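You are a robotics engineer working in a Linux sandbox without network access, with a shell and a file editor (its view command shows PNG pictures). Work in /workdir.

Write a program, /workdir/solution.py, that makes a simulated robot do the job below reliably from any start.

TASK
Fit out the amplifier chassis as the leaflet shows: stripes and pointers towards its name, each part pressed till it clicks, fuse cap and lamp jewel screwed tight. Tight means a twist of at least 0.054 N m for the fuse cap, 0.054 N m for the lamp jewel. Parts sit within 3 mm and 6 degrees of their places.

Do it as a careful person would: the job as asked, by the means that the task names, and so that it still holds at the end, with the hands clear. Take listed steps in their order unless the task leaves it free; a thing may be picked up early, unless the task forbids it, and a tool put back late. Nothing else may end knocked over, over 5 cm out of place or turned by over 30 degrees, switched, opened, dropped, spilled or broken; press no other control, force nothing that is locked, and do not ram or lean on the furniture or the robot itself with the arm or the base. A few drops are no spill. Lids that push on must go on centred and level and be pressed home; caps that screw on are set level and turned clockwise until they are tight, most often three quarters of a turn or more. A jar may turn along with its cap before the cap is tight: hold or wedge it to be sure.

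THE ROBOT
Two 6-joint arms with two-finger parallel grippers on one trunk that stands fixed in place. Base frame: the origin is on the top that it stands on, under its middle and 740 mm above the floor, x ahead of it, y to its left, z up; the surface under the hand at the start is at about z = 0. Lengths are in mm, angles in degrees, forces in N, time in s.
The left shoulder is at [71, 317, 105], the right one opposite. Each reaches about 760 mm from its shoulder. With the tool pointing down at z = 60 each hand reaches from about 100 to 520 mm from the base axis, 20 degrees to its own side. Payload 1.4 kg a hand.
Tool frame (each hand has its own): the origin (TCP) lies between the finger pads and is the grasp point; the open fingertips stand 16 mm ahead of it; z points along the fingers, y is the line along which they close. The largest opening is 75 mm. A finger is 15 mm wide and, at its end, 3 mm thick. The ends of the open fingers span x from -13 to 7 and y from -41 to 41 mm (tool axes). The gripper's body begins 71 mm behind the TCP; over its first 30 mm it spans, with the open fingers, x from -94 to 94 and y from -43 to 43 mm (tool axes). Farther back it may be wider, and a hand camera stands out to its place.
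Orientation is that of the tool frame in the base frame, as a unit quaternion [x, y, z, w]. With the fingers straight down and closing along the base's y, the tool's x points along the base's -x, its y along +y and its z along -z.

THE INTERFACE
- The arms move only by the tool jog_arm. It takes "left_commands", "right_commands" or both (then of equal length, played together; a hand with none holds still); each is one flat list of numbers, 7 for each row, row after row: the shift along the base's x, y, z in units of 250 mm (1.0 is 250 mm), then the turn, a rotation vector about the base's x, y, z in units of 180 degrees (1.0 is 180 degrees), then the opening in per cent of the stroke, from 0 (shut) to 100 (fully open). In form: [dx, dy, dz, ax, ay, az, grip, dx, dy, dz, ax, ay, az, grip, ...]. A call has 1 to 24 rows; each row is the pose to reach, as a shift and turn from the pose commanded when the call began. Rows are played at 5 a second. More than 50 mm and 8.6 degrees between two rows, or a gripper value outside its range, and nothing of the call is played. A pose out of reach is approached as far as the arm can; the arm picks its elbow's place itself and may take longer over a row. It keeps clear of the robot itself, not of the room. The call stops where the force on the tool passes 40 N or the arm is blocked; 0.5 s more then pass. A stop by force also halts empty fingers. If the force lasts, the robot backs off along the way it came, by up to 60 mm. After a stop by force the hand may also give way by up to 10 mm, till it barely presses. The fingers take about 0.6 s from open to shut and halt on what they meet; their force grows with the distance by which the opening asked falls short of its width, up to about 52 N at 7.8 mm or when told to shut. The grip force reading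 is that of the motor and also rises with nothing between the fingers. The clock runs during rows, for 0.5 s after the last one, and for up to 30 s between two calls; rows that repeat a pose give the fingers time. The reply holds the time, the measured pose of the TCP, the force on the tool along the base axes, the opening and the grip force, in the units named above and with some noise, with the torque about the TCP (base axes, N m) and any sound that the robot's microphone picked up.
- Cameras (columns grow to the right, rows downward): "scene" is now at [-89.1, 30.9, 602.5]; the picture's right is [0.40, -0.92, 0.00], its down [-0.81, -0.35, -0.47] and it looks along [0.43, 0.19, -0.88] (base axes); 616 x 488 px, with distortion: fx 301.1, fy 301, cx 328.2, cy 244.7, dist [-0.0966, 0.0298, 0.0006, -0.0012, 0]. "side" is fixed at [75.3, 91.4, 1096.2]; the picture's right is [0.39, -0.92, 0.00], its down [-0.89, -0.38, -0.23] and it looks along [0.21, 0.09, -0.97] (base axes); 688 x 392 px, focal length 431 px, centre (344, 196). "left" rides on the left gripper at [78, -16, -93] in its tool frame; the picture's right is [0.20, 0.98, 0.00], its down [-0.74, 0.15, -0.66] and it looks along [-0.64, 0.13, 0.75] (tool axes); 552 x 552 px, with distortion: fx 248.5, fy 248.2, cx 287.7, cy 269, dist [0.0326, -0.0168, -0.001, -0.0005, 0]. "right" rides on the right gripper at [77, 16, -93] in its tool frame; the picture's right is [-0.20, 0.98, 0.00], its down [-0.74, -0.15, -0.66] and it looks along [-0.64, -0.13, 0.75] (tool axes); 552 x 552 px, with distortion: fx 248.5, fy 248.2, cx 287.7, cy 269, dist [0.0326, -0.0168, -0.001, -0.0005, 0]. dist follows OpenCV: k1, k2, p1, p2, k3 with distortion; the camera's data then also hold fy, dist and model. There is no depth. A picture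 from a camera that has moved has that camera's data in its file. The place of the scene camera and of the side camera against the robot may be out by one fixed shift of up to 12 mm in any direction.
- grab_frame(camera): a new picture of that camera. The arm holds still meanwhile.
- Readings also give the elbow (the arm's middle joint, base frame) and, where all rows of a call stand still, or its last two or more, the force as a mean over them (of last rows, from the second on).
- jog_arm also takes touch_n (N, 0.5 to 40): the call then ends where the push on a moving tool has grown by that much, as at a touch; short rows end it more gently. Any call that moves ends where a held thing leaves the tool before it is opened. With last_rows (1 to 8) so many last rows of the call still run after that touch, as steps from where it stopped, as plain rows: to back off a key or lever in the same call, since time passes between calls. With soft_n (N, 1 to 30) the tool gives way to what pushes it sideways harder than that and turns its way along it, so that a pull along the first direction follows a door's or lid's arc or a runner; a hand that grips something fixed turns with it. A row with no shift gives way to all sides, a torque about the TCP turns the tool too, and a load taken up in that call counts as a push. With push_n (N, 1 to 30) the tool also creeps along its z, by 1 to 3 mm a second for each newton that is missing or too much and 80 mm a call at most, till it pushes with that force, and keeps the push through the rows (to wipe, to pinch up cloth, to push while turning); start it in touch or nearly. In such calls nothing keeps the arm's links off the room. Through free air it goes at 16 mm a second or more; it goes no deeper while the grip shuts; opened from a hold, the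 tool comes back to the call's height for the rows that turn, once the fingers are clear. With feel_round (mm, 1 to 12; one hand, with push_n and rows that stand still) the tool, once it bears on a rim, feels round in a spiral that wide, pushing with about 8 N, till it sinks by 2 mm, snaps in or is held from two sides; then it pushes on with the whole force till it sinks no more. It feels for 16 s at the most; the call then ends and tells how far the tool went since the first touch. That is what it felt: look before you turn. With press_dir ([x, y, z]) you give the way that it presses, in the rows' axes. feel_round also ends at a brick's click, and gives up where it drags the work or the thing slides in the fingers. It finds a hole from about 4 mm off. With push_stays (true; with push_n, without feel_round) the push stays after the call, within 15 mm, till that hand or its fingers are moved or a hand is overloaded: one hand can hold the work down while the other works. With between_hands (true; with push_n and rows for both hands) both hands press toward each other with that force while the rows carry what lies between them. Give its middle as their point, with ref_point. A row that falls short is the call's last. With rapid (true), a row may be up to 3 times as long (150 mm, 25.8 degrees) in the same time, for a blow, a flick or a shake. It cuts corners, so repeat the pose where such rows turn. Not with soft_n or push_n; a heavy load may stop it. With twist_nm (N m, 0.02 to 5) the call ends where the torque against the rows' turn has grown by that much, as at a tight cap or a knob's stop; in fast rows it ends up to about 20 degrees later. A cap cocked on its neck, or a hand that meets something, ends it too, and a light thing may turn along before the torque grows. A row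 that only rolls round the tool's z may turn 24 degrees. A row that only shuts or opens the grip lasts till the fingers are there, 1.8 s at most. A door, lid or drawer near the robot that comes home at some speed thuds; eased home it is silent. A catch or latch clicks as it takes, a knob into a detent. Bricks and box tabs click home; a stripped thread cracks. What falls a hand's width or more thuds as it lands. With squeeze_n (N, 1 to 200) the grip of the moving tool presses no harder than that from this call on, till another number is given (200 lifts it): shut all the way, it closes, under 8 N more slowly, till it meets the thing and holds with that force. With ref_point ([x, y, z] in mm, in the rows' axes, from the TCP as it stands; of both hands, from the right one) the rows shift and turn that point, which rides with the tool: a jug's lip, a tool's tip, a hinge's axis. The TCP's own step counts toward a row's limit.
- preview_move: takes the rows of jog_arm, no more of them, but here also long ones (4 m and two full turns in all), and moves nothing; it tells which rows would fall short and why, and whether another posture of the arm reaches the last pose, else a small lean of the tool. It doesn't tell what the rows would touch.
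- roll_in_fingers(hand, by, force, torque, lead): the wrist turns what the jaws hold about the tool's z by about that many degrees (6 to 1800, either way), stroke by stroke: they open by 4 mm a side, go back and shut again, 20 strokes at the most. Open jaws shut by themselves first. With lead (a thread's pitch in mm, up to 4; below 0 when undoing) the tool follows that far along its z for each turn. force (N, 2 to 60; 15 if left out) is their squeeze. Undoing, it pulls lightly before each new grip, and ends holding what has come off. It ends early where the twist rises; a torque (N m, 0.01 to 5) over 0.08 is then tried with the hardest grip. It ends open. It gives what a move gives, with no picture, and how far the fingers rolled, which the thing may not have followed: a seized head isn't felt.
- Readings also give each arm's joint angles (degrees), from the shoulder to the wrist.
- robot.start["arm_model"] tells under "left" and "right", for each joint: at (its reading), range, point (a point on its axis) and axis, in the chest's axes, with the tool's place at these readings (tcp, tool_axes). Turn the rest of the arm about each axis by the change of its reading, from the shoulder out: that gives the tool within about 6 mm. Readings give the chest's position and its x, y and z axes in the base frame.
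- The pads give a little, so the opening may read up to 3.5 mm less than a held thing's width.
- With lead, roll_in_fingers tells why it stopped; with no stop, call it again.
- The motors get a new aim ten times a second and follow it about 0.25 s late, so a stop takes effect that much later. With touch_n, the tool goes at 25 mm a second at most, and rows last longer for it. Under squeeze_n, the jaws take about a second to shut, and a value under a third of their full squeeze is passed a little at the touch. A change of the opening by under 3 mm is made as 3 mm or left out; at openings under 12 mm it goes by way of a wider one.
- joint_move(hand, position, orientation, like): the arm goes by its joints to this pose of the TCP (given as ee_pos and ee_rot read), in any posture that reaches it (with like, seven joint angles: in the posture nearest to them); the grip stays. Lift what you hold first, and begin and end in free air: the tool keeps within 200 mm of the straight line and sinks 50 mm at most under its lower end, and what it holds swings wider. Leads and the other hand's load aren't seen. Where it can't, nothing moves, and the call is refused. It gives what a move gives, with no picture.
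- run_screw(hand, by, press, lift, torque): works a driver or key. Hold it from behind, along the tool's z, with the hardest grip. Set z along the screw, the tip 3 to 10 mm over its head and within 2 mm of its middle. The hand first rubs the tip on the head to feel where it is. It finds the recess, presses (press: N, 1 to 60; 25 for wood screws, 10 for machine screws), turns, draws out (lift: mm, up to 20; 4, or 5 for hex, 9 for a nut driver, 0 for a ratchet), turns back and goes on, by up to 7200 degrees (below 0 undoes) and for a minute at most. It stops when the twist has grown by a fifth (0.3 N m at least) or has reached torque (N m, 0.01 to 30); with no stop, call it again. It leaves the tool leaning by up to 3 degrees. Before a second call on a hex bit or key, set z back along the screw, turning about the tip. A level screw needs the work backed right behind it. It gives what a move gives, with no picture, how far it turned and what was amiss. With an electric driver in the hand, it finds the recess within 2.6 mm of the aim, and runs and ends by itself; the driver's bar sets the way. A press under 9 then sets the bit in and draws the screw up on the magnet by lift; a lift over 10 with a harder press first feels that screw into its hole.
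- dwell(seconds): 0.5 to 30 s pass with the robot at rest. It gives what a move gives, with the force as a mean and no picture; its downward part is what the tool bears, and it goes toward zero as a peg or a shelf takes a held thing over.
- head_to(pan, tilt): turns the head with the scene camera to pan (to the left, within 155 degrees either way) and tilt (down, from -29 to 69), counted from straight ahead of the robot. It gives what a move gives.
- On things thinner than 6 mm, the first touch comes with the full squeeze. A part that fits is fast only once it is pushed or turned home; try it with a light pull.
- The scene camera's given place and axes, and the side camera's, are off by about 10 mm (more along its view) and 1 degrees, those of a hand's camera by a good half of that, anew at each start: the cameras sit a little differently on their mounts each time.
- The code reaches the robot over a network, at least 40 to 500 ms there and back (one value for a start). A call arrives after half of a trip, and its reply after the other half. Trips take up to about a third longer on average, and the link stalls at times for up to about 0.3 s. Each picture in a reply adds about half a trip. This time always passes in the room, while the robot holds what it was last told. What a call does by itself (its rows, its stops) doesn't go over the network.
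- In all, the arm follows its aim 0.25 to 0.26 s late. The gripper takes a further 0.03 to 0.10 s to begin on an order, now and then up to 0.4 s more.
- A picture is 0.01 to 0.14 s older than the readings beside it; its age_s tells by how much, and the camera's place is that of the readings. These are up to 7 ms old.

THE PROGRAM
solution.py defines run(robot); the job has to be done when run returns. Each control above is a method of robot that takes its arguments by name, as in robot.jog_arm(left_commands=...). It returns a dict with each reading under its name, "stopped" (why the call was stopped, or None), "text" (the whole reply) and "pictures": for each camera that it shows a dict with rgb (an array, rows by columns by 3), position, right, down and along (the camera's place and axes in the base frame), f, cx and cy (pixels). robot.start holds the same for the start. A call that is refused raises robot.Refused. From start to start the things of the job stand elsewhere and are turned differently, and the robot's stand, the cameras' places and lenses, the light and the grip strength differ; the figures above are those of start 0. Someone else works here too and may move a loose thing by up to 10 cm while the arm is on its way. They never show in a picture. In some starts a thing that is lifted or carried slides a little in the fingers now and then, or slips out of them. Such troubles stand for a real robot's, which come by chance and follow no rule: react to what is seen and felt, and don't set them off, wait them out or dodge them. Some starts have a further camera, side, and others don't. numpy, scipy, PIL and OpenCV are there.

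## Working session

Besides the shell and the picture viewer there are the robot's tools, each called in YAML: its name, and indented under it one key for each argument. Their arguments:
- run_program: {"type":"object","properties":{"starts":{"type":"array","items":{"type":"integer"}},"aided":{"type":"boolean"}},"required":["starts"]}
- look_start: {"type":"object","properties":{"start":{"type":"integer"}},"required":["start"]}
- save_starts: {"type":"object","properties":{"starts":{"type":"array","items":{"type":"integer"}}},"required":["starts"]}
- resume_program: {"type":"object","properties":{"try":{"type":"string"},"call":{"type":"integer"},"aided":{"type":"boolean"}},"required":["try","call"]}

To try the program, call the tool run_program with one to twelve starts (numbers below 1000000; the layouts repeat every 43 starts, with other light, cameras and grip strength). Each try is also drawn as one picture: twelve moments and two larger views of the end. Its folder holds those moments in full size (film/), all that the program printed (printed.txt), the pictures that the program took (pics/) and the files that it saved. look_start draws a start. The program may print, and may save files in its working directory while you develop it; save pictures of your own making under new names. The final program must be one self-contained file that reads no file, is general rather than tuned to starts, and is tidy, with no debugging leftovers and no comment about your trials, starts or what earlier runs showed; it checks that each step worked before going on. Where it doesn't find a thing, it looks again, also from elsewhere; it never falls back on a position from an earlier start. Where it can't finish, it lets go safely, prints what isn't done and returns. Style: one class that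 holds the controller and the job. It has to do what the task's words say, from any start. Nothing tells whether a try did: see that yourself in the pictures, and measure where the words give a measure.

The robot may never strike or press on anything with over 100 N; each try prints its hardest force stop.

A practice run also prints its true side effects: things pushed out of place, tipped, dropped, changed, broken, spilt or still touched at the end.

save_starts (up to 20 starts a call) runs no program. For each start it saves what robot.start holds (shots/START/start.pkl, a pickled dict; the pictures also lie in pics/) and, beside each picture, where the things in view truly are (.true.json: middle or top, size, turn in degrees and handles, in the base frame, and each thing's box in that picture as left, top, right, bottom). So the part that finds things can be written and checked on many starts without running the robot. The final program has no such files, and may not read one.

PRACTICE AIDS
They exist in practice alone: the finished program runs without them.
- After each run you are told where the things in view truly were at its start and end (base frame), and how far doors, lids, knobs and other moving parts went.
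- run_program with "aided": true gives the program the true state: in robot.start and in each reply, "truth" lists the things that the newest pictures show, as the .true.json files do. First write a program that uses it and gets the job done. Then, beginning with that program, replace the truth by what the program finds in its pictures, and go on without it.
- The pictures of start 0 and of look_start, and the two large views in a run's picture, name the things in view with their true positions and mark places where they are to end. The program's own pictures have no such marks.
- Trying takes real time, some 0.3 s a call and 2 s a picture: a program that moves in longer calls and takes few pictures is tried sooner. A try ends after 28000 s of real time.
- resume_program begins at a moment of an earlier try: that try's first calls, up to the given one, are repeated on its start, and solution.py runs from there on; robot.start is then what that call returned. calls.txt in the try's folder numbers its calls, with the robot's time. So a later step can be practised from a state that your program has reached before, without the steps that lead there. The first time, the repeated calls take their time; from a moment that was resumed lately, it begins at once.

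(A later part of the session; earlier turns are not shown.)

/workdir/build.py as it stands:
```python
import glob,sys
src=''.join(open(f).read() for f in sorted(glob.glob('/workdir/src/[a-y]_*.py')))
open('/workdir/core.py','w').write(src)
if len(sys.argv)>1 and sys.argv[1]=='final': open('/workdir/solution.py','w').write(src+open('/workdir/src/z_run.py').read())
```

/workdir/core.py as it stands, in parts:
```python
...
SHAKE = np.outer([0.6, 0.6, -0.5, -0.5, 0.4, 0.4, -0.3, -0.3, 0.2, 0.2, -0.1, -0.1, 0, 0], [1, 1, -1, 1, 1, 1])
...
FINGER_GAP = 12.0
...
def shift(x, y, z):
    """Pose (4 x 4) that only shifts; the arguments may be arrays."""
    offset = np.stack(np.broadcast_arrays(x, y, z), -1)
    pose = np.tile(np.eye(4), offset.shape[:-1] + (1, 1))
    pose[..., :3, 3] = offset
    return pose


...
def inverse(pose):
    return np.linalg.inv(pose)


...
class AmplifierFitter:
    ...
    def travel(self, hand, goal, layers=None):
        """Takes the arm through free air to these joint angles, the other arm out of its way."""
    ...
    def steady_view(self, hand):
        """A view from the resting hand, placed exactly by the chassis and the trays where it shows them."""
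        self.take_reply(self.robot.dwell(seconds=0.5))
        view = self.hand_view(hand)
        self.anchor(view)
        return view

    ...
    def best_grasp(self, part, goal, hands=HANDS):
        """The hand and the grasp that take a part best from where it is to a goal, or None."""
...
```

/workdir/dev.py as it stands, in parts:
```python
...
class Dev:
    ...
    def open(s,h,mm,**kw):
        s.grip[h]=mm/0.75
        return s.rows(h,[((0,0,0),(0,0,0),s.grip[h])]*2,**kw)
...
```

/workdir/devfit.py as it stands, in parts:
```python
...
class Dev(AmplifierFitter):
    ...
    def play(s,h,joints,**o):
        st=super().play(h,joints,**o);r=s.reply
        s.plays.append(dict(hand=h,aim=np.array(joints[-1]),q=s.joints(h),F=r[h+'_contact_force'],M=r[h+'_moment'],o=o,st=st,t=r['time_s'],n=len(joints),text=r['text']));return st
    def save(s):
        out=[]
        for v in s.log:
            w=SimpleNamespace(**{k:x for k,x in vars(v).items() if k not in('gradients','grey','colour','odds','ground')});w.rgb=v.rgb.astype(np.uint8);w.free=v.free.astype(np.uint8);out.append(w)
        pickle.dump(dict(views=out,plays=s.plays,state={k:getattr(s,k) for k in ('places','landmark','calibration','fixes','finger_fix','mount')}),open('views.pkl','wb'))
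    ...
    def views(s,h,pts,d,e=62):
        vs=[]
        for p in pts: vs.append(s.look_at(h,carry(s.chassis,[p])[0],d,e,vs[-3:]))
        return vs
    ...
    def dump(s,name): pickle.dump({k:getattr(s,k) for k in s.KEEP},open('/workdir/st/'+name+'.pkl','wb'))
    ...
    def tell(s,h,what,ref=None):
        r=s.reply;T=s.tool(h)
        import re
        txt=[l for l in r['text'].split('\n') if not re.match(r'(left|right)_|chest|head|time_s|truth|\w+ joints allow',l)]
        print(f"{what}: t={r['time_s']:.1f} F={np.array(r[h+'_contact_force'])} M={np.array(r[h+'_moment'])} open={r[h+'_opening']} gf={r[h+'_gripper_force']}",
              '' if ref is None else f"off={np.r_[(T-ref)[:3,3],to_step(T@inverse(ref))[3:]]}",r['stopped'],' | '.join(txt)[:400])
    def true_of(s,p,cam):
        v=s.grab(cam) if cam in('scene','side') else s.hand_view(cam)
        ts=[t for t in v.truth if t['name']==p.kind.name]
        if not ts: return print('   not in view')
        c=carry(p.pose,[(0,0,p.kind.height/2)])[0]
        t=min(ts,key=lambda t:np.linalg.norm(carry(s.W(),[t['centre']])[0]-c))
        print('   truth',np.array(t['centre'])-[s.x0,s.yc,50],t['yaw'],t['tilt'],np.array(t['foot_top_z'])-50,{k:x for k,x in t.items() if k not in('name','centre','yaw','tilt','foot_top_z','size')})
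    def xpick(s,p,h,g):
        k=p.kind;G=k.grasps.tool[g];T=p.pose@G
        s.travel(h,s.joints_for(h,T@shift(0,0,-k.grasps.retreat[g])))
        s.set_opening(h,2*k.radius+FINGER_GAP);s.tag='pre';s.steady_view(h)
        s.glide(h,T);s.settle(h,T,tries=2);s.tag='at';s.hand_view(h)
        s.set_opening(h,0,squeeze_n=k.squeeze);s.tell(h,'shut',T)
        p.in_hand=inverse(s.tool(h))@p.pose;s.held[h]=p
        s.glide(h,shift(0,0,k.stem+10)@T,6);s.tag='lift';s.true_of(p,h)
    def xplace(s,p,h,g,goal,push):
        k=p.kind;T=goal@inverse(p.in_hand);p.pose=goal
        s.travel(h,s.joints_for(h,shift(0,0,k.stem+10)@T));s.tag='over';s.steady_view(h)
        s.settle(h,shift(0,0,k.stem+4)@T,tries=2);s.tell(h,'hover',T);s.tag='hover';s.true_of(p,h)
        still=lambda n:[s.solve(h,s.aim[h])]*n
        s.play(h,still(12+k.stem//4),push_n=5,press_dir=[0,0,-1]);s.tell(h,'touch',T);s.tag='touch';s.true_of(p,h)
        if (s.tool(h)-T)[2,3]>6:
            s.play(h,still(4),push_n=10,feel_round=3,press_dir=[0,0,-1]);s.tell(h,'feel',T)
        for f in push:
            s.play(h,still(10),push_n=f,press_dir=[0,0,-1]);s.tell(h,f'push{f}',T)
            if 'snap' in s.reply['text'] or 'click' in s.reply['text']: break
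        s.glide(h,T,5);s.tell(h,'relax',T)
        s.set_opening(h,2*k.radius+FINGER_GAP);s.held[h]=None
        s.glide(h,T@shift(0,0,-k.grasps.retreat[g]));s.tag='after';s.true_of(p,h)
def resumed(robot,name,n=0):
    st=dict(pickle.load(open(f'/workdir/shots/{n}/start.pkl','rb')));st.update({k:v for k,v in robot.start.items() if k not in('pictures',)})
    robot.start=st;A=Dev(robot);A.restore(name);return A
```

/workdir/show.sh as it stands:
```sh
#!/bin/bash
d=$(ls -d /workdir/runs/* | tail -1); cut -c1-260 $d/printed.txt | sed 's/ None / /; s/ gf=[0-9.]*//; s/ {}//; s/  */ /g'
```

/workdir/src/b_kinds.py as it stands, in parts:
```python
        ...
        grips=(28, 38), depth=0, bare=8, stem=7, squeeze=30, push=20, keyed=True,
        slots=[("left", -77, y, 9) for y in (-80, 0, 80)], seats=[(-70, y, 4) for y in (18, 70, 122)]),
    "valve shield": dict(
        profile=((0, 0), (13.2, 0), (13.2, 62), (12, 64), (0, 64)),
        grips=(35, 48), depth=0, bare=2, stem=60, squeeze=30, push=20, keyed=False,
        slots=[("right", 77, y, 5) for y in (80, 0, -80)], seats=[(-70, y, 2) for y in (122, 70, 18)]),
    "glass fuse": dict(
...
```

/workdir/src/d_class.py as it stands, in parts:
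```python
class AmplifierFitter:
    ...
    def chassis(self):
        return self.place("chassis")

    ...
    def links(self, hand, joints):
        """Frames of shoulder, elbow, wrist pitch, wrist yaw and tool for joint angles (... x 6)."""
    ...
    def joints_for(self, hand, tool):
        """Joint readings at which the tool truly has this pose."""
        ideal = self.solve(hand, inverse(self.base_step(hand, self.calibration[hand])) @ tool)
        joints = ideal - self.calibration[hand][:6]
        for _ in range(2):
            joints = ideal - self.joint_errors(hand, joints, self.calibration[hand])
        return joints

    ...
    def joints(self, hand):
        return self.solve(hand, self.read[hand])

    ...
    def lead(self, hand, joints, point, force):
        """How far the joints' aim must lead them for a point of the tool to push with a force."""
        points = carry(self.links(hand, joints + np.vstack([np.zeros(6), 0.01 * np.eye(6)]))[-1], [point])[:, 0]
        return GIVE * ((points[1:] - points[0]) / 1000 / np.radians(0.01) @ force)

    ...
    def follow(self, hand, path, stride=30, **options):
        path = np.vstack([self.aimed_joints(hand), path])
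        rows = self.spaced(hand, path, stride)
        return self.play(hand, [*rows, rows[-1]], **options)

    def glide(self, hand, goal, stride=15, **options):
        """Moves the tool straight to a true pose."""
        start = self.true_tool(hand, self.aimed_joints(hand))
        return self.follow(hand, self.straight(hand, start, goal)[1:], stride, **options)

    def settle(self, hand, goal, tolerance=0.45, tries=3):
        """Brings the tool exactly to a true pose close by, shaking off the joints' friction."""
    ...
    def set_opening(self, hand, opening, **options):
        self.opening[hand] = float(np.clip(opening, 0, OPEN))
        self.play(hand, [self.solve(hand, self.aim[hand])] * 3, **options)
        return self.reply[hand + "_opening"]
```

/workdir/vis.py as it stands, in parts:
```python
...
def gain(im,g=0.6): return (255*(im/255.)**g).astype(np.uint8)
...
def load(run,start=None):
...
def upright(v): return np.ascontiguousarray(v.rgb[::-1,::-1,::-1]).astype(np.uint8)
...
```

resume_program:
  try: "010_start0"
  call: 65
  aided: true

```text
start 0: the program ran to its end; ended at 305 s after 64 calls; force stops 0; side effects: va can2 is still touched; picture: runs/014_start0/film.png
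truly, at the start (base frame, mm): filter capacitor middle [340.0, 590.0, 44.0], turned -87.0 degrees; filter capacitor middle [340.0, 430.0, 44.0], turned -80.0 degrees; rectifier valve middle [417.0, 590.0, 56.0], turned -83.0 degrees; power valve middle [417.0, 510.0, 51.0], turned -97.0 degrees; power valve middle [417.0, 430.0, 51.0], turned -95.0 degrees; preamp valve middle [263.0, 590.0, 38.0], turned -81.0 degrees; preamp valve middle [263.0, 510.0, 38.0], turned -102.0 degrees; preamp valve middle [263.0, 430.0, 38.0], turned -82.0 degrees; valve shield middle [417.0, -30.0, 37.0], turned -83.0 degrees; valve shield middle [417.0, -110.0, 37.0], turned -91.0 degrees; valve shield middle [417.0, -190.0, 37.0], turned -95.0 degrees; control knob middle [340.0, -30.0, 15.0], turned -95.0 degrees; control knob middle [340.0, -110.0, 15.0], turned -96.0 degrees; control knob middle [340.0, -190.0, 15.0], turned -91.0 degrees; fuse cap middle [263.0, -110.0, 18.0], turned -90.0 degrees; lamp jewel middle [263.0, -190.0, 15.0], turned -90.0 degrees
truly, at the end (base frame, mm): filter capacitor middle [340.0, 590.0, 44.0], turned -87.0 degrees; filter capacitor middle [411.0, 169.0, 87.0], turned -91.0 degrees; rectifier valve middle [417.0, 590.0, 56.0], turned -83.0 degrees; power valve middle [417.0, 510.0, 51.0], turned -97.0 degrees; power valve middle [417.0, 430.0, 51.0], turned -95.0 degrees; preamp valve middle [263.0, 590.0, 38.0], turned -81.0 degrees; preamp valve middle [263.0, 510.0, 38.0], turned -102.0 degrees; preamp valve middle [263.0, 430.0, 38.0], turned -82.0 degrees; valve shield middle [417.0, -30.0, 37.0], turned -83.0 degrees; valve shield middle [417.0, -110.0, 37.0], turned -91.0 degrees; valve shield middle [417.0, -190.0, 37.0],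 turned -95.0 degrees; control knob middle [340.0, -30.0, 15.0], turned -95.0 degrees; control knob middle [340.0, -110.0, 15.0], turned -96.0 degrees; control knob middle [340.0, -190.0, 15.0], turned -91.0 degrees; fuse cap middle [263.0, -110.0, 18.0], turned -90.0 degrees; lamp jewel middle [263.0, -190.0, 15.0], turned -90.0 degrees
14] None 
(-2, 0, 0) [-2.05 -0.03 16.5 ]: t=167.6 F=[ 0.8 -0.1  1.4] M=[0.02 0.08 0.  ] open=31.7 gf=34.8 off=[-0.81  0.56  6.9  -0.24 -0.73 -0.09] None 
(0, 2, 0) [-0.6   1.88 16.53]: t=179.1 F=[-0.6 -0.5  1.4] M=[0.02 0.04 0.  ] open=31.7 gf=35.5 off=[ 0.94  1.17  6.94 -0.68 -0.66  0.05] None 
(0, -2, 0) [-0.7  -2.86 16.91]: t=190.6 F=[ 0.2 -0.4  3.1] M=[0.05 0.02 0.  ] open=31.7 gf=35.1 off=[ 0.81 -0.42  6.77 -0.02 -0.6  -0.03] None 
(3, 0, 0) [ 3.79  0.74 16.02]: t=202.0 F=[-0.6  0.8  3.4] M=[0.01 0.04 0.02] open=31.7 gf=35.3 off=[ 3.27 -0.3   9.38 -0.36 -0.78  0.08] None 
(-3, 0, 0) [-3.15  0.59 15.34]: t=213.7 F=[ 0.  -0.1  2.8] M=[0.04 0.05 0.02] open=31.7 gf=35.2 off=[-1.29 -0.    7.4  -0.18 -0.76 -0.06] None 
(0, 3, 0) [ 0.56  3.71 16.22]: t=225.2 F=[ 0.2 -0.3  3.3] M=[ 0.01  0.06 -0.02] open=31.7 gf=35.1 off=[ 1.03  1.35  7.3  -0.82 -0.7  -0.11] None 
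(0, -3, 0) [ 0.1  -2.88 16.84]: t=236.8 F=[-0.5  0.9  4.8] M=[0.05 0.11 0.  ] open=31.7 gf=34.9 off=[-0.54 -2.94 12.54 -0.37 -0.93  0.13] None 
(0, 0, 6) [-0.47  0.17 15.28]: t=248.2 F=[-1.5  0.4  2. ] M=[0.03 0.03 0.  ] open=31.7 gf=35.3 off=[ 0.47  0.58  8.69 -0.27 -0.78  5.95] None 
   truth [ 72. -31.  45.] -85.0 1 [ 7. 83.] {}
(0, 0, -10) [-0.52  0.75 16.27]: t=260.3 F=[ 0.  -1.   2.3] M=[ 0.03  0.09 -0.01] open=31.7 gf=35.6 off=[ 0.62  0.34  9.59 -0.35 -0.72 -9.95] None 
   truth [ 72. -31.  46.] -101.0 1 [ 8. 84.] {}
(0, 0, 16) [-0.16  0.01 15.71]: t=272.5 F=[ 0.5 -0.1  3.6] M=[0.03 0.11 0.01] open=31.7 gf=34.9 off=[ 0.18  0.14  8.59 -0.43 -0.87 16.  ] None 
   truth [ 72. -30.  45.] -75.0 1 [ 7. 83.] {}
(0, 0, -30) [ 0.25  0.63 15.19]: t=285.3 F=[-1.4 -0.3  2.2] M=[0.   0.01 0.01] open=31.7 gf=34.8 off=[  0.59   0.24   9.76  -0.32  -0.85 -29.99] None 
   truth [ 72. -30.  46.] -121.0 1 [ 8. 84.] {}
[ 0.    0.26  0.22  0.32  0.02 -0.02]
push8: t=296.4 F=[-0.6  0.4  7.5] M=[0.01 0.01 0.03] open=31.7 gf=35.3 off=[-0.1   0.06  4.93 -0.13 -0.25  0.1 ] None 
push14: t=298.4 F=[ 0.5 -1.1 14.4] M=[ 0.01  0.07 -0.02] open=31.7 gf=34.6 off=[-0.8   0.46  2.51 -0.06  0.03  0.19] None 
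push20: t=300.4 F=[ 0.3 -0.6 16. ] M=[ 0.11 -0.16  0.06] open=31.7 gf=35.4 off=[-2.17  1.17 -2.54  0.35  0.82  0.33] None heard: snap
push26: t=302.4 F=[ 1.5 -1.8 22.2] M=[ 0.12 -0.13  0.01] open=31.7 gf=35.2 off=[-3.94  1.4  -5.7   0.62  1.24  0.16] None 
push0: t=304.4 F=[ 1.2 -0.4  0.4] M=[ 0.15 -0.07  0.01] open=31.7 gf=35.5 off=[ 0.51  0.27  1.24  0.21 -0.07  0.29] None 
   truth [ 71. -31.  37.] -91.0 0 [-1. 74.] {}
```

```bash
cd /workdir; ./show.sh | sed 's/ open=[0-9.]*//; s/M=\[[^]]*\] //' | head -12
```

```text
(0, 0, 0) [-0.85 0.05 15.86]: t=144.7 F=[ 1. -1.2 2.4] off=[ 0.1 -0.14 6.9 -0.16 -0.34 0.1 ] 
(2, 0, 0) [ 2.22 -0.4 16.72]: t=156.1 F=[0.5 0. 3.4] off=[ 1.48 -0.28 7.81 -0.41 -0.56 0.14] 
(-2, 0, 0) [-2.05 -0.03 16.5 ]: t=167.6 F=[ 0.8 -0.1 1.4] off=[-0.81 0.56 6.9 -0.24 -0.73 -0.09] 
(0, 2, 0) [-0.6 1.88 16.53]: t=179.1 F=[-0.6 -0.5 1.4] off=[ 0.94 1.17 6.94 -0.68 -0.66 0.05] 
(0, -2, 0) [-0.7 -2.86 16.91]: t=190.6 F=[ 0.2 -0.4 3.1] off=[ 0.81 -0.42 6.77 -0.02 -0.6 -0.03] 
(3, 0, 0) [ 3.79 0.74 16.02]: t=202.0 F=[-0.6 0.8 3.4] off=[ 3.27 -0.3 9.38 -0.36 -0.78 0.08] 
(-3, 0, 0) [-3.15 0.59 15.34]: t=213.7 F=[ 0. -0.1 2.8] off=[-1.29 -0. 7.4 -0.18 -0.76 -0.06] 
(0, 3, 0) [ 0.56 3.71 16.22]: t=225.2 F=[ 0.2 -0.3 3.3] off=[ 1.03 1.35 7.3 -0.82 -0.7 -0.11] 
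(0, -3, 0) [ 0.1 -2.88 16.84]: t=236.8 F=[-0.5 0.9 4.8] off=[-0.54 -2.94 12.54 -0.37 -0.93 0.13] 
(0, 0, 6) [-0.47 0.17 15.28]: t=248.2 F=[-1.5 0.4 2. ] off=[ 0.47 0.58 8.69 -0.27 -0.78 5.95] 
 truth [ 72. -31. 45.] -85.0 1 [ 7. 83.]
(0, 0, -10) [-0.52 0.75 16.27]: t=260.3 F=[ 0. -1. 2.3] off=[ 0.62 0.34 9.59 -0.35 -0.72 -9.95] 
```

```bash
cd /workdir; python3 - <<'E'
s=open('devfit.py').read()
a=s.index("    def xplace");b=s.index("def resumed")
s=s[:a]+'''    def xplace(s,p,h,g,goal,push,release=True):
        k=p.kind;T=goal@inverse(p.in_hand);p.pose=goal
        s.travel(h,s.joints_for(h,shift(0,0,k.stem+10)@T));s.tag='over';s.steady_view(h)
        J=lambda z:s.joints_for(h,shift(0,0,z)@T)
        s.follow(h,[J(k.stem+4)],6);s.play(h,J(k.stem+4)+SHAKE);s.tell(h,'hover',T);s.tag='hover';s.true_of(p,h)
        n=16 if k.stem<30 else 40
        s.play(h,[J(z)+np.array([.3,.3,-.4,.7,.6,.4])*w for z,w in zip([*np.linspace(k.stem+3,0,n+2),0,0],[1,1,-1,-1]*(n//4)+[.5,-.5,0,0])]);s.tell(h,'touch',T);s.tag='touch';s.true_of(p,h)
        q=J(0);l=s.lead(h,q,p.in_hand[:3,3],[0,0,-1.]);f0=0
        for f in push:
            s.play(h,[q+l*x for x in [*np.linspace(f0,f,7)[1:],f]]);f0=f;s.tell(h,f'push{f}',T)
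            if 'heard' in s.reply['text']: break
        if not release: return
        s.play(h,[q+l*x for x in [*np.linspace(f0,0,7)[1:],0]]);s.tell(h,'relax',T)
        s.set_opening(h,2*k.radius+FINGER_GAP);s.held[h]=None
        s.glide(h,T@shift(0,0,-k.grasps.retreat[g]));s.tag='after';s.true_of(p,h)
'''+s[b:]
s=s.replace("s.glide(h,T);s.settle(h,T,tries=2);","s.glide(h,T);s.play(h,s.joints_for(h,T)+SHAKE);")
open('devfit.py','w').write(s)
E
sed -i 's/seats=\[(-70, y, 4) for y in (18, 70, 122)\]/seats=[(-70, y, 2) for y in (18, 70, 122)]/; s/stem=7,/stem=9,/; s/seats=\[(-70, y, 2) for y in (122, 70, 18)\]/seats=[(-70, y, 0) for y in (122, 70, 18)]/' src/b_kinds.py; python3 build.py
cat > solution.py <<'E'
import sys; sys.path.insert(0,'/workdir')
from devfit import *
def run(robot):
    A=resumed(robot,'s0');j=0
    for k in A.kinds.values():
        for seat in k.seats: A.parts[j].seat=shift(*seat);j+=1
    try:
        for i in (2,4,5,8,11,14):
            p=A.parts[i];k=p.kind
            if i==8: p.seat=A.parts[10].seat
            c,h,g=A.best_grasp(p,A.chassis@p.seat);print('==',k.name,h,k.grasps.tilt[g],k.grasps.grip[g],p.seat[:3,3])
            A.xpick(p,h,g);A.xplace(p,h,g,A.chassis@p.seat,(8,14,20,26,32) if i!=11 else (4,8,12))
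        A.dump('s0_fused')
    except Exception: traceback.print_exc(file=sys.stdout)
    A.save()
E
```

```text
(no output)
```

resume_program:
  try: "010_start0"
  call: 44
  aided: true

```text
start 0: the program ran to its end; ended at 379 s after 159 calls; force stops 0; side effects: none; picture: runs/015_start0/film.png
truly, at the start (base frame, mm): filter capacitor middle [340.0, 590.0, 44.0], turned -87.0 degrees; filter capacitor middle [340.0, 430.0, 44.0], turned -80.0 degrees; rectifier valve middle [417.0, 590.0, 56.0], turned -83.0 degrees; power valve middle [417.0, 510.0, 51.0], turned -97.0 degrees; power valve middle [417.0, 430.0, 51.0], turned -95.0 degrees; preamp valve middle [263.0, 590.0, 38.0], turned -81.0 degrees; preamp valve middle [263.0, 510.0, 38.0], turned -102.0 degrees; preamp valve middle [263.0, 430.0, 38.0], turned -82.0 degrees; valve shield middle [417.0, -30.0, 37.0], turned -83.0 degrees; valve shield middle [417.0, -110.0, 37.0], turned -91.0 degrees; valve shield middle [417.0, -190.0, 37.0], turned -95.0 degrees; control knob middle [340.0, -30.0, 15.0], turned -95.0 degrees; control knob middle [340.0, -110.0, 15.0], turned -96.0 degrees; control knob middle [340.0, -190.0, 15.0], turned -91.0 degrees; fuse cap middle [263.0, -110.0, 18.0], turned -90.0 degrees; lamp jewel middle [263.0, -190.0, 15.0], turned -90.0 degrees
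truly, at the end (base frame, mm): glass fuse middle [263.0, -30.0, 21.0], turned -91.0 degrees; filter capacitor middle [340.0, 590.0, 44.0], turned -87.0 degrees; filter capacitor middle [340.0, 430.0, 44.0], turned -80.0 degrees; rectifier valve middle [340.0, 308.0, 99.0], turned -91.0 degrees; power valve middle [417.0, 510.0, 51.0], turned -97.0 degrees; power valve middle [340.0, 172.0, 94.0], turned -90.0 degrees; preamp valve middle [263.0, 510.0, 38.0], turned -102.0 degrees; preamp valve middle [270.0, 218.0, 81.0], turned -90.0 degrees; valve shield middle [270.0, 218.0, 80.0], turned -82.0 degrees; valve shield middle [417.0, -110.0, 37.0], turned -91.0 degrees; valve shield middle [417.0, -190.0, 37.0], turned -95.0 degrees; control knob middle [347.0, -35.0, 15.0], turned -94.0 degrees; control knob middle [340.0, -110.0, 15.0], turned -96.0 degrees; control knob middle [340.0, -190.0, 15.0], turned -91.0 degrees; fuse cap middle [263.0, -110.0, 18.0], turned -90.0 degrees; lamp jewel middle [263.0, -190.0, 15.0], turned -90.0 degrees

relax: t=282.1 F=[-0.3  0.4 -2.8] M=[ 0.02  0.   -0.05] open=26.4 gf=28.3 off=[ 1.18  0.14 -2.95  0.33 -0.18 -0.12] None 
   truth [-70.  18.  30.] -82.0 0 [-2. 63.] {}
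== glass fuse left 0 28 [ -4. -83.   4.]
shut: t=303.1 F=[-0.2  1.   0.1] M=[-0.04 -0.05 -0.01] open=0.0 gf=40.1 off=[10.48 -2.95  4.24 -1.58  2.44  0.05] None 
   truth [ -77. -230.  -29.] -91.0 0 [-45. -13.] {}
hover: t=315.3 F=[ 1.  -0.5 -0.1] M=[ 0.01 -0.03 -0.01] open=0.0 gf=40.3 off=[10.61 -5.62 24.34 -1.86  2.51 -0.15] None 
   not in view
touch: t=320.1 F=[ 0.1 -0.9  0.2] M=[0.03 0.01 0.  ] open=0.0 gf=40.0 off=[10.92 -5.41  5.63 -1.92  2.42 -0.16] None 
   not in view
push4: t=322.3 F=[0.1 0.4 0.5] M=[0. 0. 0.] open=0.0 gf=40.2 off=[ 7.4  -3.38 -1.07 -1.23  3.63 -0.01] None 
push8: t=324.3 F=[-1.2  0.5 -0.5] M=[ 0.    0.   -0.05] open=0.0 gf=40.1 off=[  2.13  -1.53 -10.99  -0.47   5.41  -0.02] None 
push12: t=326.3 F=[-1.2  1.4 -0.5] M=[ 0.01  0.   -0.01] open=0.0 gf=40.1 off=[ -0.59  -1.02 -17.05  -0.09   6.72  -0.04] None 
relax: t=328.3 F=[ 2.6 -1.8  1.2] M=[0.   0.03 0.01] open=0.0 gf=39.9 off=[10.35 -6.18  1.91 -1.83  2.86 -0.14] None 
   not in view
== control knob left -10 13 [-70. -32.   2.]
shut: t=346.0 F=[-1.3  0.1  3.5] M=[0.02 0.04 0.  ] open=0.0 gf=27.0 off=[10.16 -5.1  15.43 -1.47  2.13 -0.24] None 
   truth [   7. -235.  -35.] -94.0 0 [-45. -25.] {}
hover: t=358.4 F=[0.9 0.3 0.4] M=[0.04 0.   0.01] open=0.0 gf=26.6 off=[11.07 -4.5  21.37 -1.38  2.74 -0.07] None 
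   truth [   7. -235.  -35.] -94.0 0 [-45. -25.] {}
touch: t=363.4 F=[-0.5  0.9 -0.1] M=[0.01 0.02 0.01] open=0.0 gf=27.1 off=[ 9.6  -4.47  3.84 -1.4   3.01 -0.07] None 
   truth [   7. -235.  -35.] -94.0 0 [-45. -25.] {}
push8: t=365.6 F=[-0.9 -0.5  0.5] M=[-0.01  0.   -0.03] open=0.0 gf=26.7 off=[-1.09 -1.36 -9.09 -0.52  6.7   0.14] None 
push14: t=367.6 F=[-0.5 -0.5  0.9] M=[0.04 0.02 0.04] open=0.0 gf=26.9 off=[ -7.45  -0.76 -16.56  -0.32   8.58   0.13] None 
push20: t=369.6 F=[ 0.8 -2.1  2.8] M=[ 0.07 -0.02  0.01] open=0.0 gf=26.8 off=[-10.95  -2.27 -22.23  -0.9   10.13   0.09] None 
push26: t=371.6 F=[ 1.3 -1.3  9.1] M=[ 0.01 -0.03 -0.03] open=0.0 gf=26.3 off=[-11.74  -2.85 -23.23  -1.04  10.42   0.  ] None 
push32: t=373.6 F=[ 1.9 -1.8 14.3] M=[ 0.05 -0.15 -0.05] open=0.0 gf=27.2 off=[-12.52  -2.94 -23.78  -0.98  10.75   0.23] None 
relax: t=375.6 F=[ 1.1 -0.3 -0.2] M=[0.01 0.02 0.  ] open=0.0 gf=27.1 off=[ 8.13 -5.14  3.45 -1.53  3.43 -0.17] None 
   truth [   7. -235.  -35.] -94.0 0 [-45. -25.] {}
```

```bash
cd /workdir; ./show.sh | sed 's/M=\[[^]]*\] //; s/t=[0-9.]* //' | head -52
```

```text
== power valve left 20 64 [ 0. -28. 0.]
shut: F=[-0.3 -0.5 -0.2] open=28.4 off=[-0.56 -0.06 -0.37 0.05 0.13 -0.08] 
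 truth [ 76. 228. 20.] -95.0 1 [-25. 64.]
hover: F=[ 0.4 -0.5 -0.4] open=28.4 off=[-1.3 -0.25 16.91 0.08 0.3 -0.01] 
 truth [ -2. -30. 61.] -90.0 0 [ 17. 106.]
touch: F=[-0.5 1.5 5.5] open=28.4 off=[-0.13 0.59 7.83 -0.01 -0.92 -0.17] 
 truth [ 0. -28. 53.] -90.0 1 [ 8. 97.]
push8: F=[ 0.2 -0.8 9.9] open=28.4 off=[-0.71 0.49 3.42 0.04 -0.52 -0.2 ] 
push14: F=[-0.1 -0.8 14.7] open=28.4 off=[-1.1 0.89 1.86 0.26 -0.08 -0.2 ] 
push20: F=[ 0.3 -0.3 19.3] open=28.4 off=[-2.38 1.48 -0.31 0.44 0.4 -0.23] 
push26: F=[ 1.6 -0.7 21.7] open=28.4 off=[-4.7 1.61 -8.13 0.92 1.75 -0.07] heard: snap
relax: F=[ 0.3 -0.5 -0.2] open=28.4 off=[ 0.28 1.16 -0.79 0.36 -0.04 0.12] 
 truth [ 0. -28. 44.] -90.0 0 [ 0. 88.]
== rectifier valve left 20 64 [ 0. 108. 0.]
shut: F=[ 1.1 -0.2 1.7] open=37.3 off=[-0.57 0.55 0.79 0.25 0.08 0.1 ] 
 truth [ 76. 389. 26.] -83.0 0 [-23. 75.]
hover: F=[-1. -0.2 -1.4] open=37.3 off=[-2.09 -0.07 17.25 0. 0.51 -0.01] 
 truth [ -2. 108. 66.] -90.0 0 [ 17. 116.]
touch: F=[-0.9 0.4 4.3] open=37.3 off=[-1.13 0.08 8.31 0.17 -0.77 -0.06] 
 truth [ 0. 108. 58.] -91.0 1 [ 8. 107.]
push8: F=[ 0.2 -0.3 10.7] open=37.3 off=[-1.52 -0.32 3.95 0.15 -0.28 -0.16] 
push14: F=[-0.3 0.5 15.3] open=37.3 off=[-2.13 0.44 2.3 0.25 -0.08 -0.25] 
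push20: F=[-0.2 0.3 18.3] open=37.3 off=[-3.5 0.16 -0.66 0.28 0.81 -0.33] 
push26: F=[ 2.1 -0.1 22.5] open=37.3 off=[-5.97 0.62 -7.56 0.33 2.29 -0.21] heard: snap
relax: F=[-0.5 -0.1 -0.4] open=37.3 off=[-0.92 -0.04 -0.34 0.3 0.42 -0.32] 
 truth [ 0. 108. 49.] -91.0 0 [ 0. 98.]
== preamp valve left 10 38 [-70. 18. 2.]
shut: F=[-0.4 -0.6 0.4] open=19.8 off=[-0.77 0.6 0.75 -0. 0.1 -0.05] 
 truth [-78. 230. 5.] -82.0 0 [-25. 34.]
hover: F=[ 0.7 -0.5 -1.3] open=19.8 off=[-0.73 -0.15 12.67 0. 0.17 -0.05] 
 truth [-71. 18. 44.] -90.0 0 [15. 73.]
touch: F=[-0.4 0.7 3.8] open=19.8 off=[-0.19 -0.3 5.15 -0.03 -0.45 -0.11] 
 truth [-70. 18. 37.] -90.0 1 [ 8. 66.]
push8: F=[-0.4 0.8 10.3] open=19.8 off=[-0.6 0. 3.48 0. -0.36 -0.11] 
push14: F=[ 0.3 0.8 14.1] open=19.8 off=[-0.79 -0.27 1.43 0.1 -0.19 -0.21] 
push20: F=[ 1.8 -0.4 18.4] open=19.8 off=[-1.21 0.31 -2.26 0.22 0.19 -0.11] heard: snap
relax: F=[ 0. 0.5 -0.3] open=19.8 off=[ 0.35 0.16 -0.64 0.02 -0.05 0.07] 
 truth [-70. 18. 31.] -90.0 0 [ 2. 60.]
== valve shield left 20 35 [-70. 18. 0.]
shut: F=[-0.9 0.6 -0.4] open=27.1 off=[-1.11 0.09 -0.28 0.14 -0.02 0.1 ] 
 truth [ 76. -232. 60.] -82.0 0 [28. 93.]
hover: F=[ 1.1 -0.8 0.5] open=26.4 off=[-0.29 -0.04 64.3 0.2 0.08 -0.09] 
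 truth [-71. 17. 98.] -82.0 2 [ 65. 131.]
touch: F=[ 1.2 -0.2 0.7] open=26.4 off=[ 0.5 0.12 0.89 0.17 -0.22 -0.06] 
 truth [-70. 18. 34.] -81.0 1 [ 2. 67.]
push8: F=[ 1.5 -0.5 5.2] open=26.4 off=[-0.2 0.34 -2.5 0.32 0.14 -0.06] 
push14: F=[ 0.8 -1.2 10.7] open=26.4 off=[-1.79 0.75 -3.17 0.31 0.36 -0.09] 
push20: F=[ 0.6 -1. 15.5] open=26.4 off=[-2.59 1.34 -4.26 0.49 0.71 -0.19] 
push26: F=[ 2.7 -1.5 19. ] open=26.4 off=[-5.16 1.68 -7.64 0.72 1.57 -0.23] 
push32: F=[ 2.6 -1. 18.2] open=26.4 off=[-5.55 1.51 -9.16 0.84 1.84 -0.23] left hand out of reach, approached as far as the arm can: row 3 (row 3: the arm would meet the robot's body; short by 4.0 mm and 1.0 degre
relax: F=[-0.3 0.4 -2.8] open=26.4 off=[ 1.18 0.14 -2.95 0.33 -0.18 -0.12] 
 truth [-70. 18. 30.] -82.0 0 [-2. 63.]
```

```bash
cd /workdir; python3 - <<'E'
from vis import *
A,V=load(15);D=pickle.load(open('runs/015_start0/views.pkl','rb'))
import re
for i,p in enumerate(D['plays']):
    if 'reach' in p['text'] or 'heard' in p['text']:
        print(i,p['t'],p['aim'],p['q'],A.links('left',p['aim'])[-1][:3,3],[l for l in p['text'].split('\n') if 'reach' in l or 'heard' in l])
ims=[cv2.resize(gain(upright(v)[150:450,130:430],0.75),None,fx=1.3,fy=1.3) for v in V if v.truth and v.tag in('at','lift','hover','touch','after')][15:20]
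cv2.imwrite('v/a.png',np.hstack(ims))
E
grep -n "28[0-3]\.[0-9] s\|27[0-9]\.[0-9] s" runs/015_start0/calls.txt
```

```text
13 135.2 [ 26.52   3.38 114.58  60.25  97.23  25.73] [ 26.68  -1.24 109.71  52.92  97.29  26.28] [282.8  191.02  64.37] ['heard: snap']
30 182.5 [ -2.06  -4.55 121.1   59.7   89.27  -1.18] [ -1.99  -8.6  116.04  52.07  88.8   -1.19] [276.77 306.61  69.88] ['heard: snap']
46 225.8 [ 21.13  -8.48 125.53  58.78  91.44  11.84] [ 21.28 -11.45 122.26  57.18  90.5   12.08] [245.84 222.99  65.37] ['heard: snap']
64 280.2 [ 22.4  -16.47 137.68  57.98  90.36   3.14] [ 22.66 -20.35 131.91  47.83  89.62   3.45] [193.75 243.41  41.81] ["left hand out of reach, approached as far as the arm can: row 3 (row 3: the arm would meet the robot's body; short by 4.0 mm and 1.0 degrees)", 'heard: snap']
140:140 270.8 s jog_arm
141:141 270.9 s grab_frame
142:142 272.9 s jog_arm
143:143 274.9 s jog_arm
144:144 276.9 s jog_arm
145:145 278.9 s jog_arm
146:146 280.2 s jog_arm
147:147 282.1 s jog_arm
148:148 283.6 s jog_arm
```

View /workdir/v/a.png

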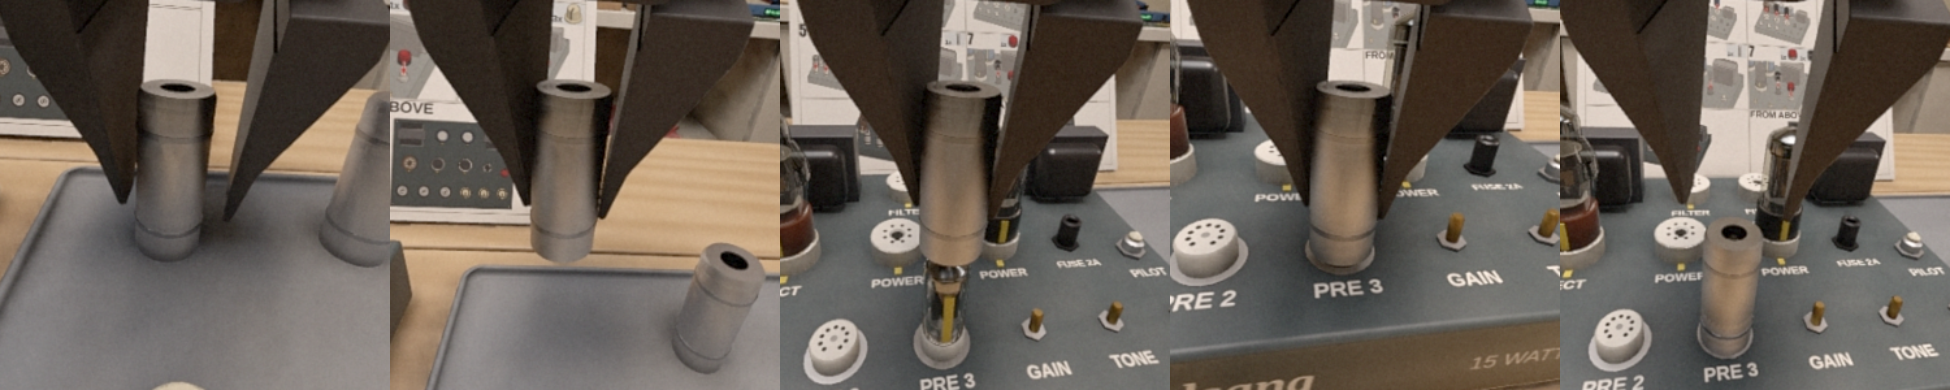

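```bash
cd /workdir; sed -i 's/seats=\[(-70, y, 0) for y in (122, 70, 18)\]/seats=[(-70, y, -1.5) for y in (122, 70, 18)]/; s/stem=60,/stem=62,/' src/b_kinds.py; python3 build.py
cat > solution.py <<'E'
import sys; sys.path.insert(0,'/workdir')
from devfit import *
def run(robot):
    A=resumed(robot,'s0');j=0
    for k in A.kinds.values():
        for seat in k.seats: A.parts[j].seat=shift(*seat);j+=1
    try:
        for i in (14,11,12):
            p=A.parts[i];k=p.kind
            c,h,g=A.best_grasp(p,A.chassis@p.seat);print('==',k.name,h,k.grasps.tilt[g],k.grasps.grip[g],p.seat[:3,3])
            A.xpick(p,h,g);A.xplace(p,h,g,A.chassis@p.seat,{14:(8,14,20,26,32),11:(4,8,12,16),12:(3,)}[i],i!=12)
        p.g=g;A.dump('s0_jewel');print(h,A.joints(h),A.reply['text'])
    except Exception: traceback.print_exc(file=sys.stdout)
    A.save()
E
```

```text
(no output)
```

resume_program:
  try: "010_start0"
  call: 44
  aided: true

```text
start 0: the program ran to its end; ended at 234 s after 76 calls; force stops 0; side effects: va jewel is still touched; picture: runs/016_start0/film.png
truly, at the start (base frame, mm): filter capacitor middle [340.0, 590.0, 44.0], turned -87.0 degrees; filter capacitor middle [340.0, 430.0, 44.0], turned -80.0 degrees; rectifier valve middle [417.0, 590.0, 56.0], turned -83.0 degrees; power valve middle [417.0, 510.0, 51.0], turned -97.0 degrees; power valve middle [417.0, 430.0, 51.0], turned -95.0 degrees; preamp valve middle [263.0, 590.0, 38.0], turned -81.0 degrees; preamp valve middle [263.0, 510.0, 38.0], turned -102.0 degrees; preamp valve middle [263.0, 430.0, 38.0], turned -82.0 degrees; valve shield middle [417.0, -30.0, 37.0], turned -83.0 degrees; valve shield middle [417.0, -110.0, 37.0], turned -91.0 degrees;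 valve shield middle [417.0, -190.0, 37.0], turned -95.0 degrees; control knob middle [340.0, -30.0, 15.0], turned -95.0 degrees; control knob middle [340.0, -110.0, 15.0], turned -96.0 degrees; control knob middle [340.0, -190.0, 15.0], turned -91.0 degrees; fuse cap middle [263.0, -110.0, 18.0], turned -90.0 degrees; lamp jewel middle [263.0, -190.0, 15.0], turned -90.0 degrees
truly, at the end (base frame, mm): glass fuse middle [336.0, 117.0, 66.0], turned -91.0 degrees; filter capacitor middle [340.0, 590.0, 44.0], turned -87.0 degrees; filter capacitor middle [340.0, 430.0, 44.0], turned -80.0 degrees; rectifier valve middle [417.0, 590.0, 56.0], turned -83.0 degrees; power valve middle [417.0, 510.0, 51.0], turned -97.0 degrees; power valve middle [417.0, 430.0, 51.0], turned -95.0 degrees; preamp valve middle [263.0, 510.0, 38.0], turned -102.0 degrees; preamp valve middle [263.0, 430.0, 38.0], turned -82.0 degrees; valve shield middle [417.0, -30.0, 37.0], turned -83.0 degrees; valve shield middle [417.0, -110.0, 37.0], turned -91.0 degrees; valve shield middle [417.0, -190.0, 37.0], turned -95.0 degrees; control knob middle [394.0, -64.0, 15.0], turned -95.0 degrees; control knob middle [340.0, -110.0, 15.0], turned -96.0 degrees; control knob middle [340.0, -190.0, 15.0], turned -91.0 degrees; fuse cap middle [263.0, -110.0, 18.0], turned -90.0 degrees; lamp jewel middle [324.0, 72.0, 64.0], turned -91.0 degrees
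}
hover: t=172.4 F=[-0.1  0.2  0.4] M=[0.02 0.03 0.03] open=5.3 gf=15.9 off=[-0.42  0.55 19.37  0.06 -0.    0.05] None 
   truth [ -5. -83.  40.] -90.0 0 [24. 56.] {}
touch: t=177.2 F=[ 0.2 -0.1 -0.1] M=[ 0.03 -0.02 -0.05] open=5.3 gf=16.1 off=[ 0.07 -0.01  1.53 -0.22 -0.01 -0.15] None 
   truth [ -4. -83.  22.] -90.0 0 [ 6. 38.] {}
push4: t=179.3 F=[ 0.4 -0.9  1.4] M=[ 0.02 -0.06  0.01] open=5.3 gf=16.7 off=[-1.17  0.02 -4.53  0.03  0.55 -0.05] None 
push8: t=181.6 F=[-0.8  0.7  4.4] M=[-0.01 -0.01  0.  ] open=5.3 gf=16.5 off=[-2.24 -0.06 -5.3   0.09  0.77 -0.14] None 
push12: t=183.6 F=[ 0.5 -0.4  9. ] M=[ 0.04 -0.04  0.  ] open=5.3 gf=16.1 off=[-2.17  0.62 -5.99  0.    0.98 -0.14] None 
push16: t=185.6 F=[ 0.9 -0.2 12.5] M=[ 0.03 -0.08 -0.02] open=5.3 gf=16.4 off=[-2.92 -0.07 -6.83  0.13  1.26 -0.14] None 
relax: t=187.6 F=[ 0.5 -0.3 -1. ] M=[-0.04 -0.05 -0.02] open=5.3 gf=16.6 off=[-0.18  0.5  -3.33  0.18  0.28 -0.05] None 
   truth [ -4. -83.  16.] -91.0 0 [ 0. 32.] {}
== lamp jewel right 0 11 [ -16. -128.    5.]
shut: t=214.3 F=[-1.3  0.1  0. ] M=[-0.04 -0.03 -0.05] open=21.8 gf=10.8 off=[ 0.61 -0.19  0.37  0.12  0.14  0.09] None 
   truth [ -78. -391.  -18.] -90.0 1 [-29.  -8.] {}
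hover: t=227.0 F=[0.8 0.8 0.1] M=[ 0.02  0.   -0.01] open=21.8 gf=11.2 off=[-0.1  -0.   12.79 -0.04  0.05  0.01] None 
   truth [ -17. -128.   28.] -90.0 0 [18. 38.] {}
touch: t=231.8 F=[1.3 0.9 0.1] M=[-0.02 -0.01  0.  ] open=21.8 gf=10.8 off=[ 0.65  0.05  0.4  -0.04  0.04  0.01] None 
   truth [ -16. -128.   16.] -90.0 0 [ 6. 26.] {}
push3: t=234.0 F=[-0.9 -0.9  1.1] M=[0.03 0.   0.  ] open=21.4 gf=10.6 off=[ 0.2  -0.48 -2.12 -0.32  0.02  0.01] None 
right [ 49.48  38.12  64.8   73.48  87.6  102.18] time_s: 234.0
left_ee_pos: [151.0, 549.3, 231.7]
left_ee_rot: [-0.55, 0.795, 0.148, 0.211]
left_contact_force: [0.1, -0.6, 0.3]
left_moment: [-0.01, 0.05, -0.05]
left_opening: 18.2
left_gripper_force: 0.0
left_joint angles: [-69.9, -14.7, 0.0, 94.7, 70.1, 89.9, -0.5]
left_elbow: [44.1, 255.9, 360.0]
right_ee_pos: [320.5, 81.7, 79.3]
right_ee_rot: [0.443, 0.896, 0.036, -0.012]
right_contact_force: [-0.9, -0.9, 1.1]
right_moment: [0.03, 0.0, 0.0]
right_opening: 21.4
right_gripper_force: 10.6
right_joint angles: [49.5, 38.1, 0.0, 64.9, 73.4, 87.6, 102.2]
right_elbow: [178.8, -160.9, 313.0]
right joints allow a turn about the tool's z of: [10.0, -70.0]
chest position: [-0.0, -0.0, 105.2]
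chest axes: [[1.0, 0.0, 0.0], [0.0, 1.0, 0.0], [0.0, 0.0, 1.0]]
head pan, tilt: [23.5, 61.8]
```

```bash
cd /workdir; ./show.sh | sed 's/M=\[[^]]*\] //; s/t=[0-9.]* //' | head -22; tail -1 runs/016*/calls.txt
```

```text
== control knob left -10 13 [-70. -32. 2.]
shut: F=[-0.5 0.2 -0.1] open=0.0 off=[-0.18 -0.45 0.5 0.06 0.12 -0.15] 
 truth [ 54. -264. -35.] -95.0 0 [-45. -25.]
hover: F=[-0.2 0.9 0.4] open=0.0 off=[-0.29 0.43 16.3 0.06 0.22 -0.22] 
 truth [ 54. -264. -35.] -95.0 0 [-45. -25.]
touch: F=[-0.5 -1.5 4.7] open=0.0 off=[ 0.98 0.2 5.75 -0.15 -0.57 -0.02] 
 truth [ 54. -264. -35.] -95.0 0 [-45. -25.]
push8: F=[-0.8 -1.2 12.1] open=0.0 off=[-0.5 -0.54 4.3 -0.55 -0.25 0.07] 
push14: F=[-1.1 -1. 16.7] open=0.0 off=[-1.43 -1.02 3.67 -0.4 -0.01 0.06] 
push20: F=[ 0.1 -1.7 21.4] open=0.0 off=[-2.99 0.37 0.46 -0.13 0.45 0.06] 
push26: F=[-0.7 -1.7 26.3] open=0.0 off=[-3.97 1.06 -1.26 0.06 1. 0.07] 
push32: F=[-0.5 -1.6 31.2] open=0.0 off=[-4.66 0.5 -1.6 -0.13 1.09 -0.04] 
relax: F=[-2.1 -0.2 4.8] open=0.0 off=[ 1.09 0.6 5.73 -0.2 -0.86 0.08] 
 truth [ 54. -264. -35.] -95.0 0 [-45. -25.]
== glass fuse left 0 28 [ -4. -83. 4.]
shut: F=[-0.4 0.9 0.2] open=5.3 off=[-0.22 -0.92 0.09 -0.01 -0.13 -0.13] 
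 truth [ -78. -229. -7.] -90.0 0 [-23. 9.]
hover: F=[-0.1 0.2 0.4] open=5.3 off=[-0.42 0.55 19.37 0.06 -0. 0.05] 
 truth [ -5. -83. 40.] -90.0 0 [24. 56.]
touch: F=[ 0.2 -0.1 -0.1] open=5.3 off=[ 0.07 -0.01 1.53 -0.22 -0.01 -0.15] 
 truth [ -4. -83. 22.] -90.0 0 [ 6. 38.]
push4: F=[ 0.4 -0.9 1.4] open=5.3 off=[-1.17 0.02 -4.53 0.03 0.55 -0.05] 
120 234.0 s jog_arm
```

```bash
cd /workdir; python3 - <<'E'
from vis import *
A,V=load(16);D=pickle.load(open('runs/016_start0/views.pkl','rb'))
for v in V[:3]: print(v.tag,[t['centre'] for t in v.truth if t['name']=='control knob'])
for p in D['plays'][:6]: print(p['hand'],p['n'],p['aim'],p['q'],p['F'],p['st'])
sel=[V[0],V[1]]+[v for v in V if v.tag in('hover','touch','after')][3:]
ims=[cv2.resize(gain(upright(v)[150:450,130:430],0.75),None,fx=1.3,fy=1.3) for v in sel]
ims+=[ims[0]*0]*(8-len(ims))
cv2.imwrite('v/a.png',np.vstack([np.hstack(ims[:4]),np.hstack(ims[4:8])]))
E
```

```text
pre [[340.0, -30.0, 15.0], [340.0, -110.0, 15.0], [340.0, -190.0, 15.0]]
at [[394.0, -64.0, 15.0], [340.0, -110.0, 15.0], [340.0, -190.0, 15.0]]
lift [[394.0, -64.0, 15.0], [340.0, -110.0, 15.0], [340.0, -190.0, 15.0]]
left 52 [ 61.36  33.04  79.84  63.52  97.84 -92.72] [ 61.26  32.53  79.62  63.25  98.01 -92.84] [0.2, 0.3, 1.4] None
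left 3 [ 61.36  33.04  79.84  63.52  97.84 -92.72] [ 61.25  32.77  79.63  63.6   98.   -92.85] [-0.1, 1.4, -1.1] None
left 5 [ 60.6   34.5   84.01  57.81  97.98 -93.44] [ 60.72  34.02  83.73  58.06  98.   -93.28] [0.4, -0.6, 0.4] None
left 14 [ 60.6   34.5   84.01  57.81  97.98 -93.44] [ 60.6   34.56  83.71  58.03  97.9  -93.4 ] [-0.6, -0.9, 0.4] None
left 3 [ 60.6   34.5   84.01  57.81  97.98 -93.44] [ 60.62  34.58  83.74  58.08  97.9  -93.58] [-0.5, 0.2, -0.1] None
left 7 [ 60.57  33.33  80.51  62.47  97.98 -93.48] [ 60.56  33.81  80.65  62.43  97.9  -93.64] [0.0, 0.0, -0.2] None
```

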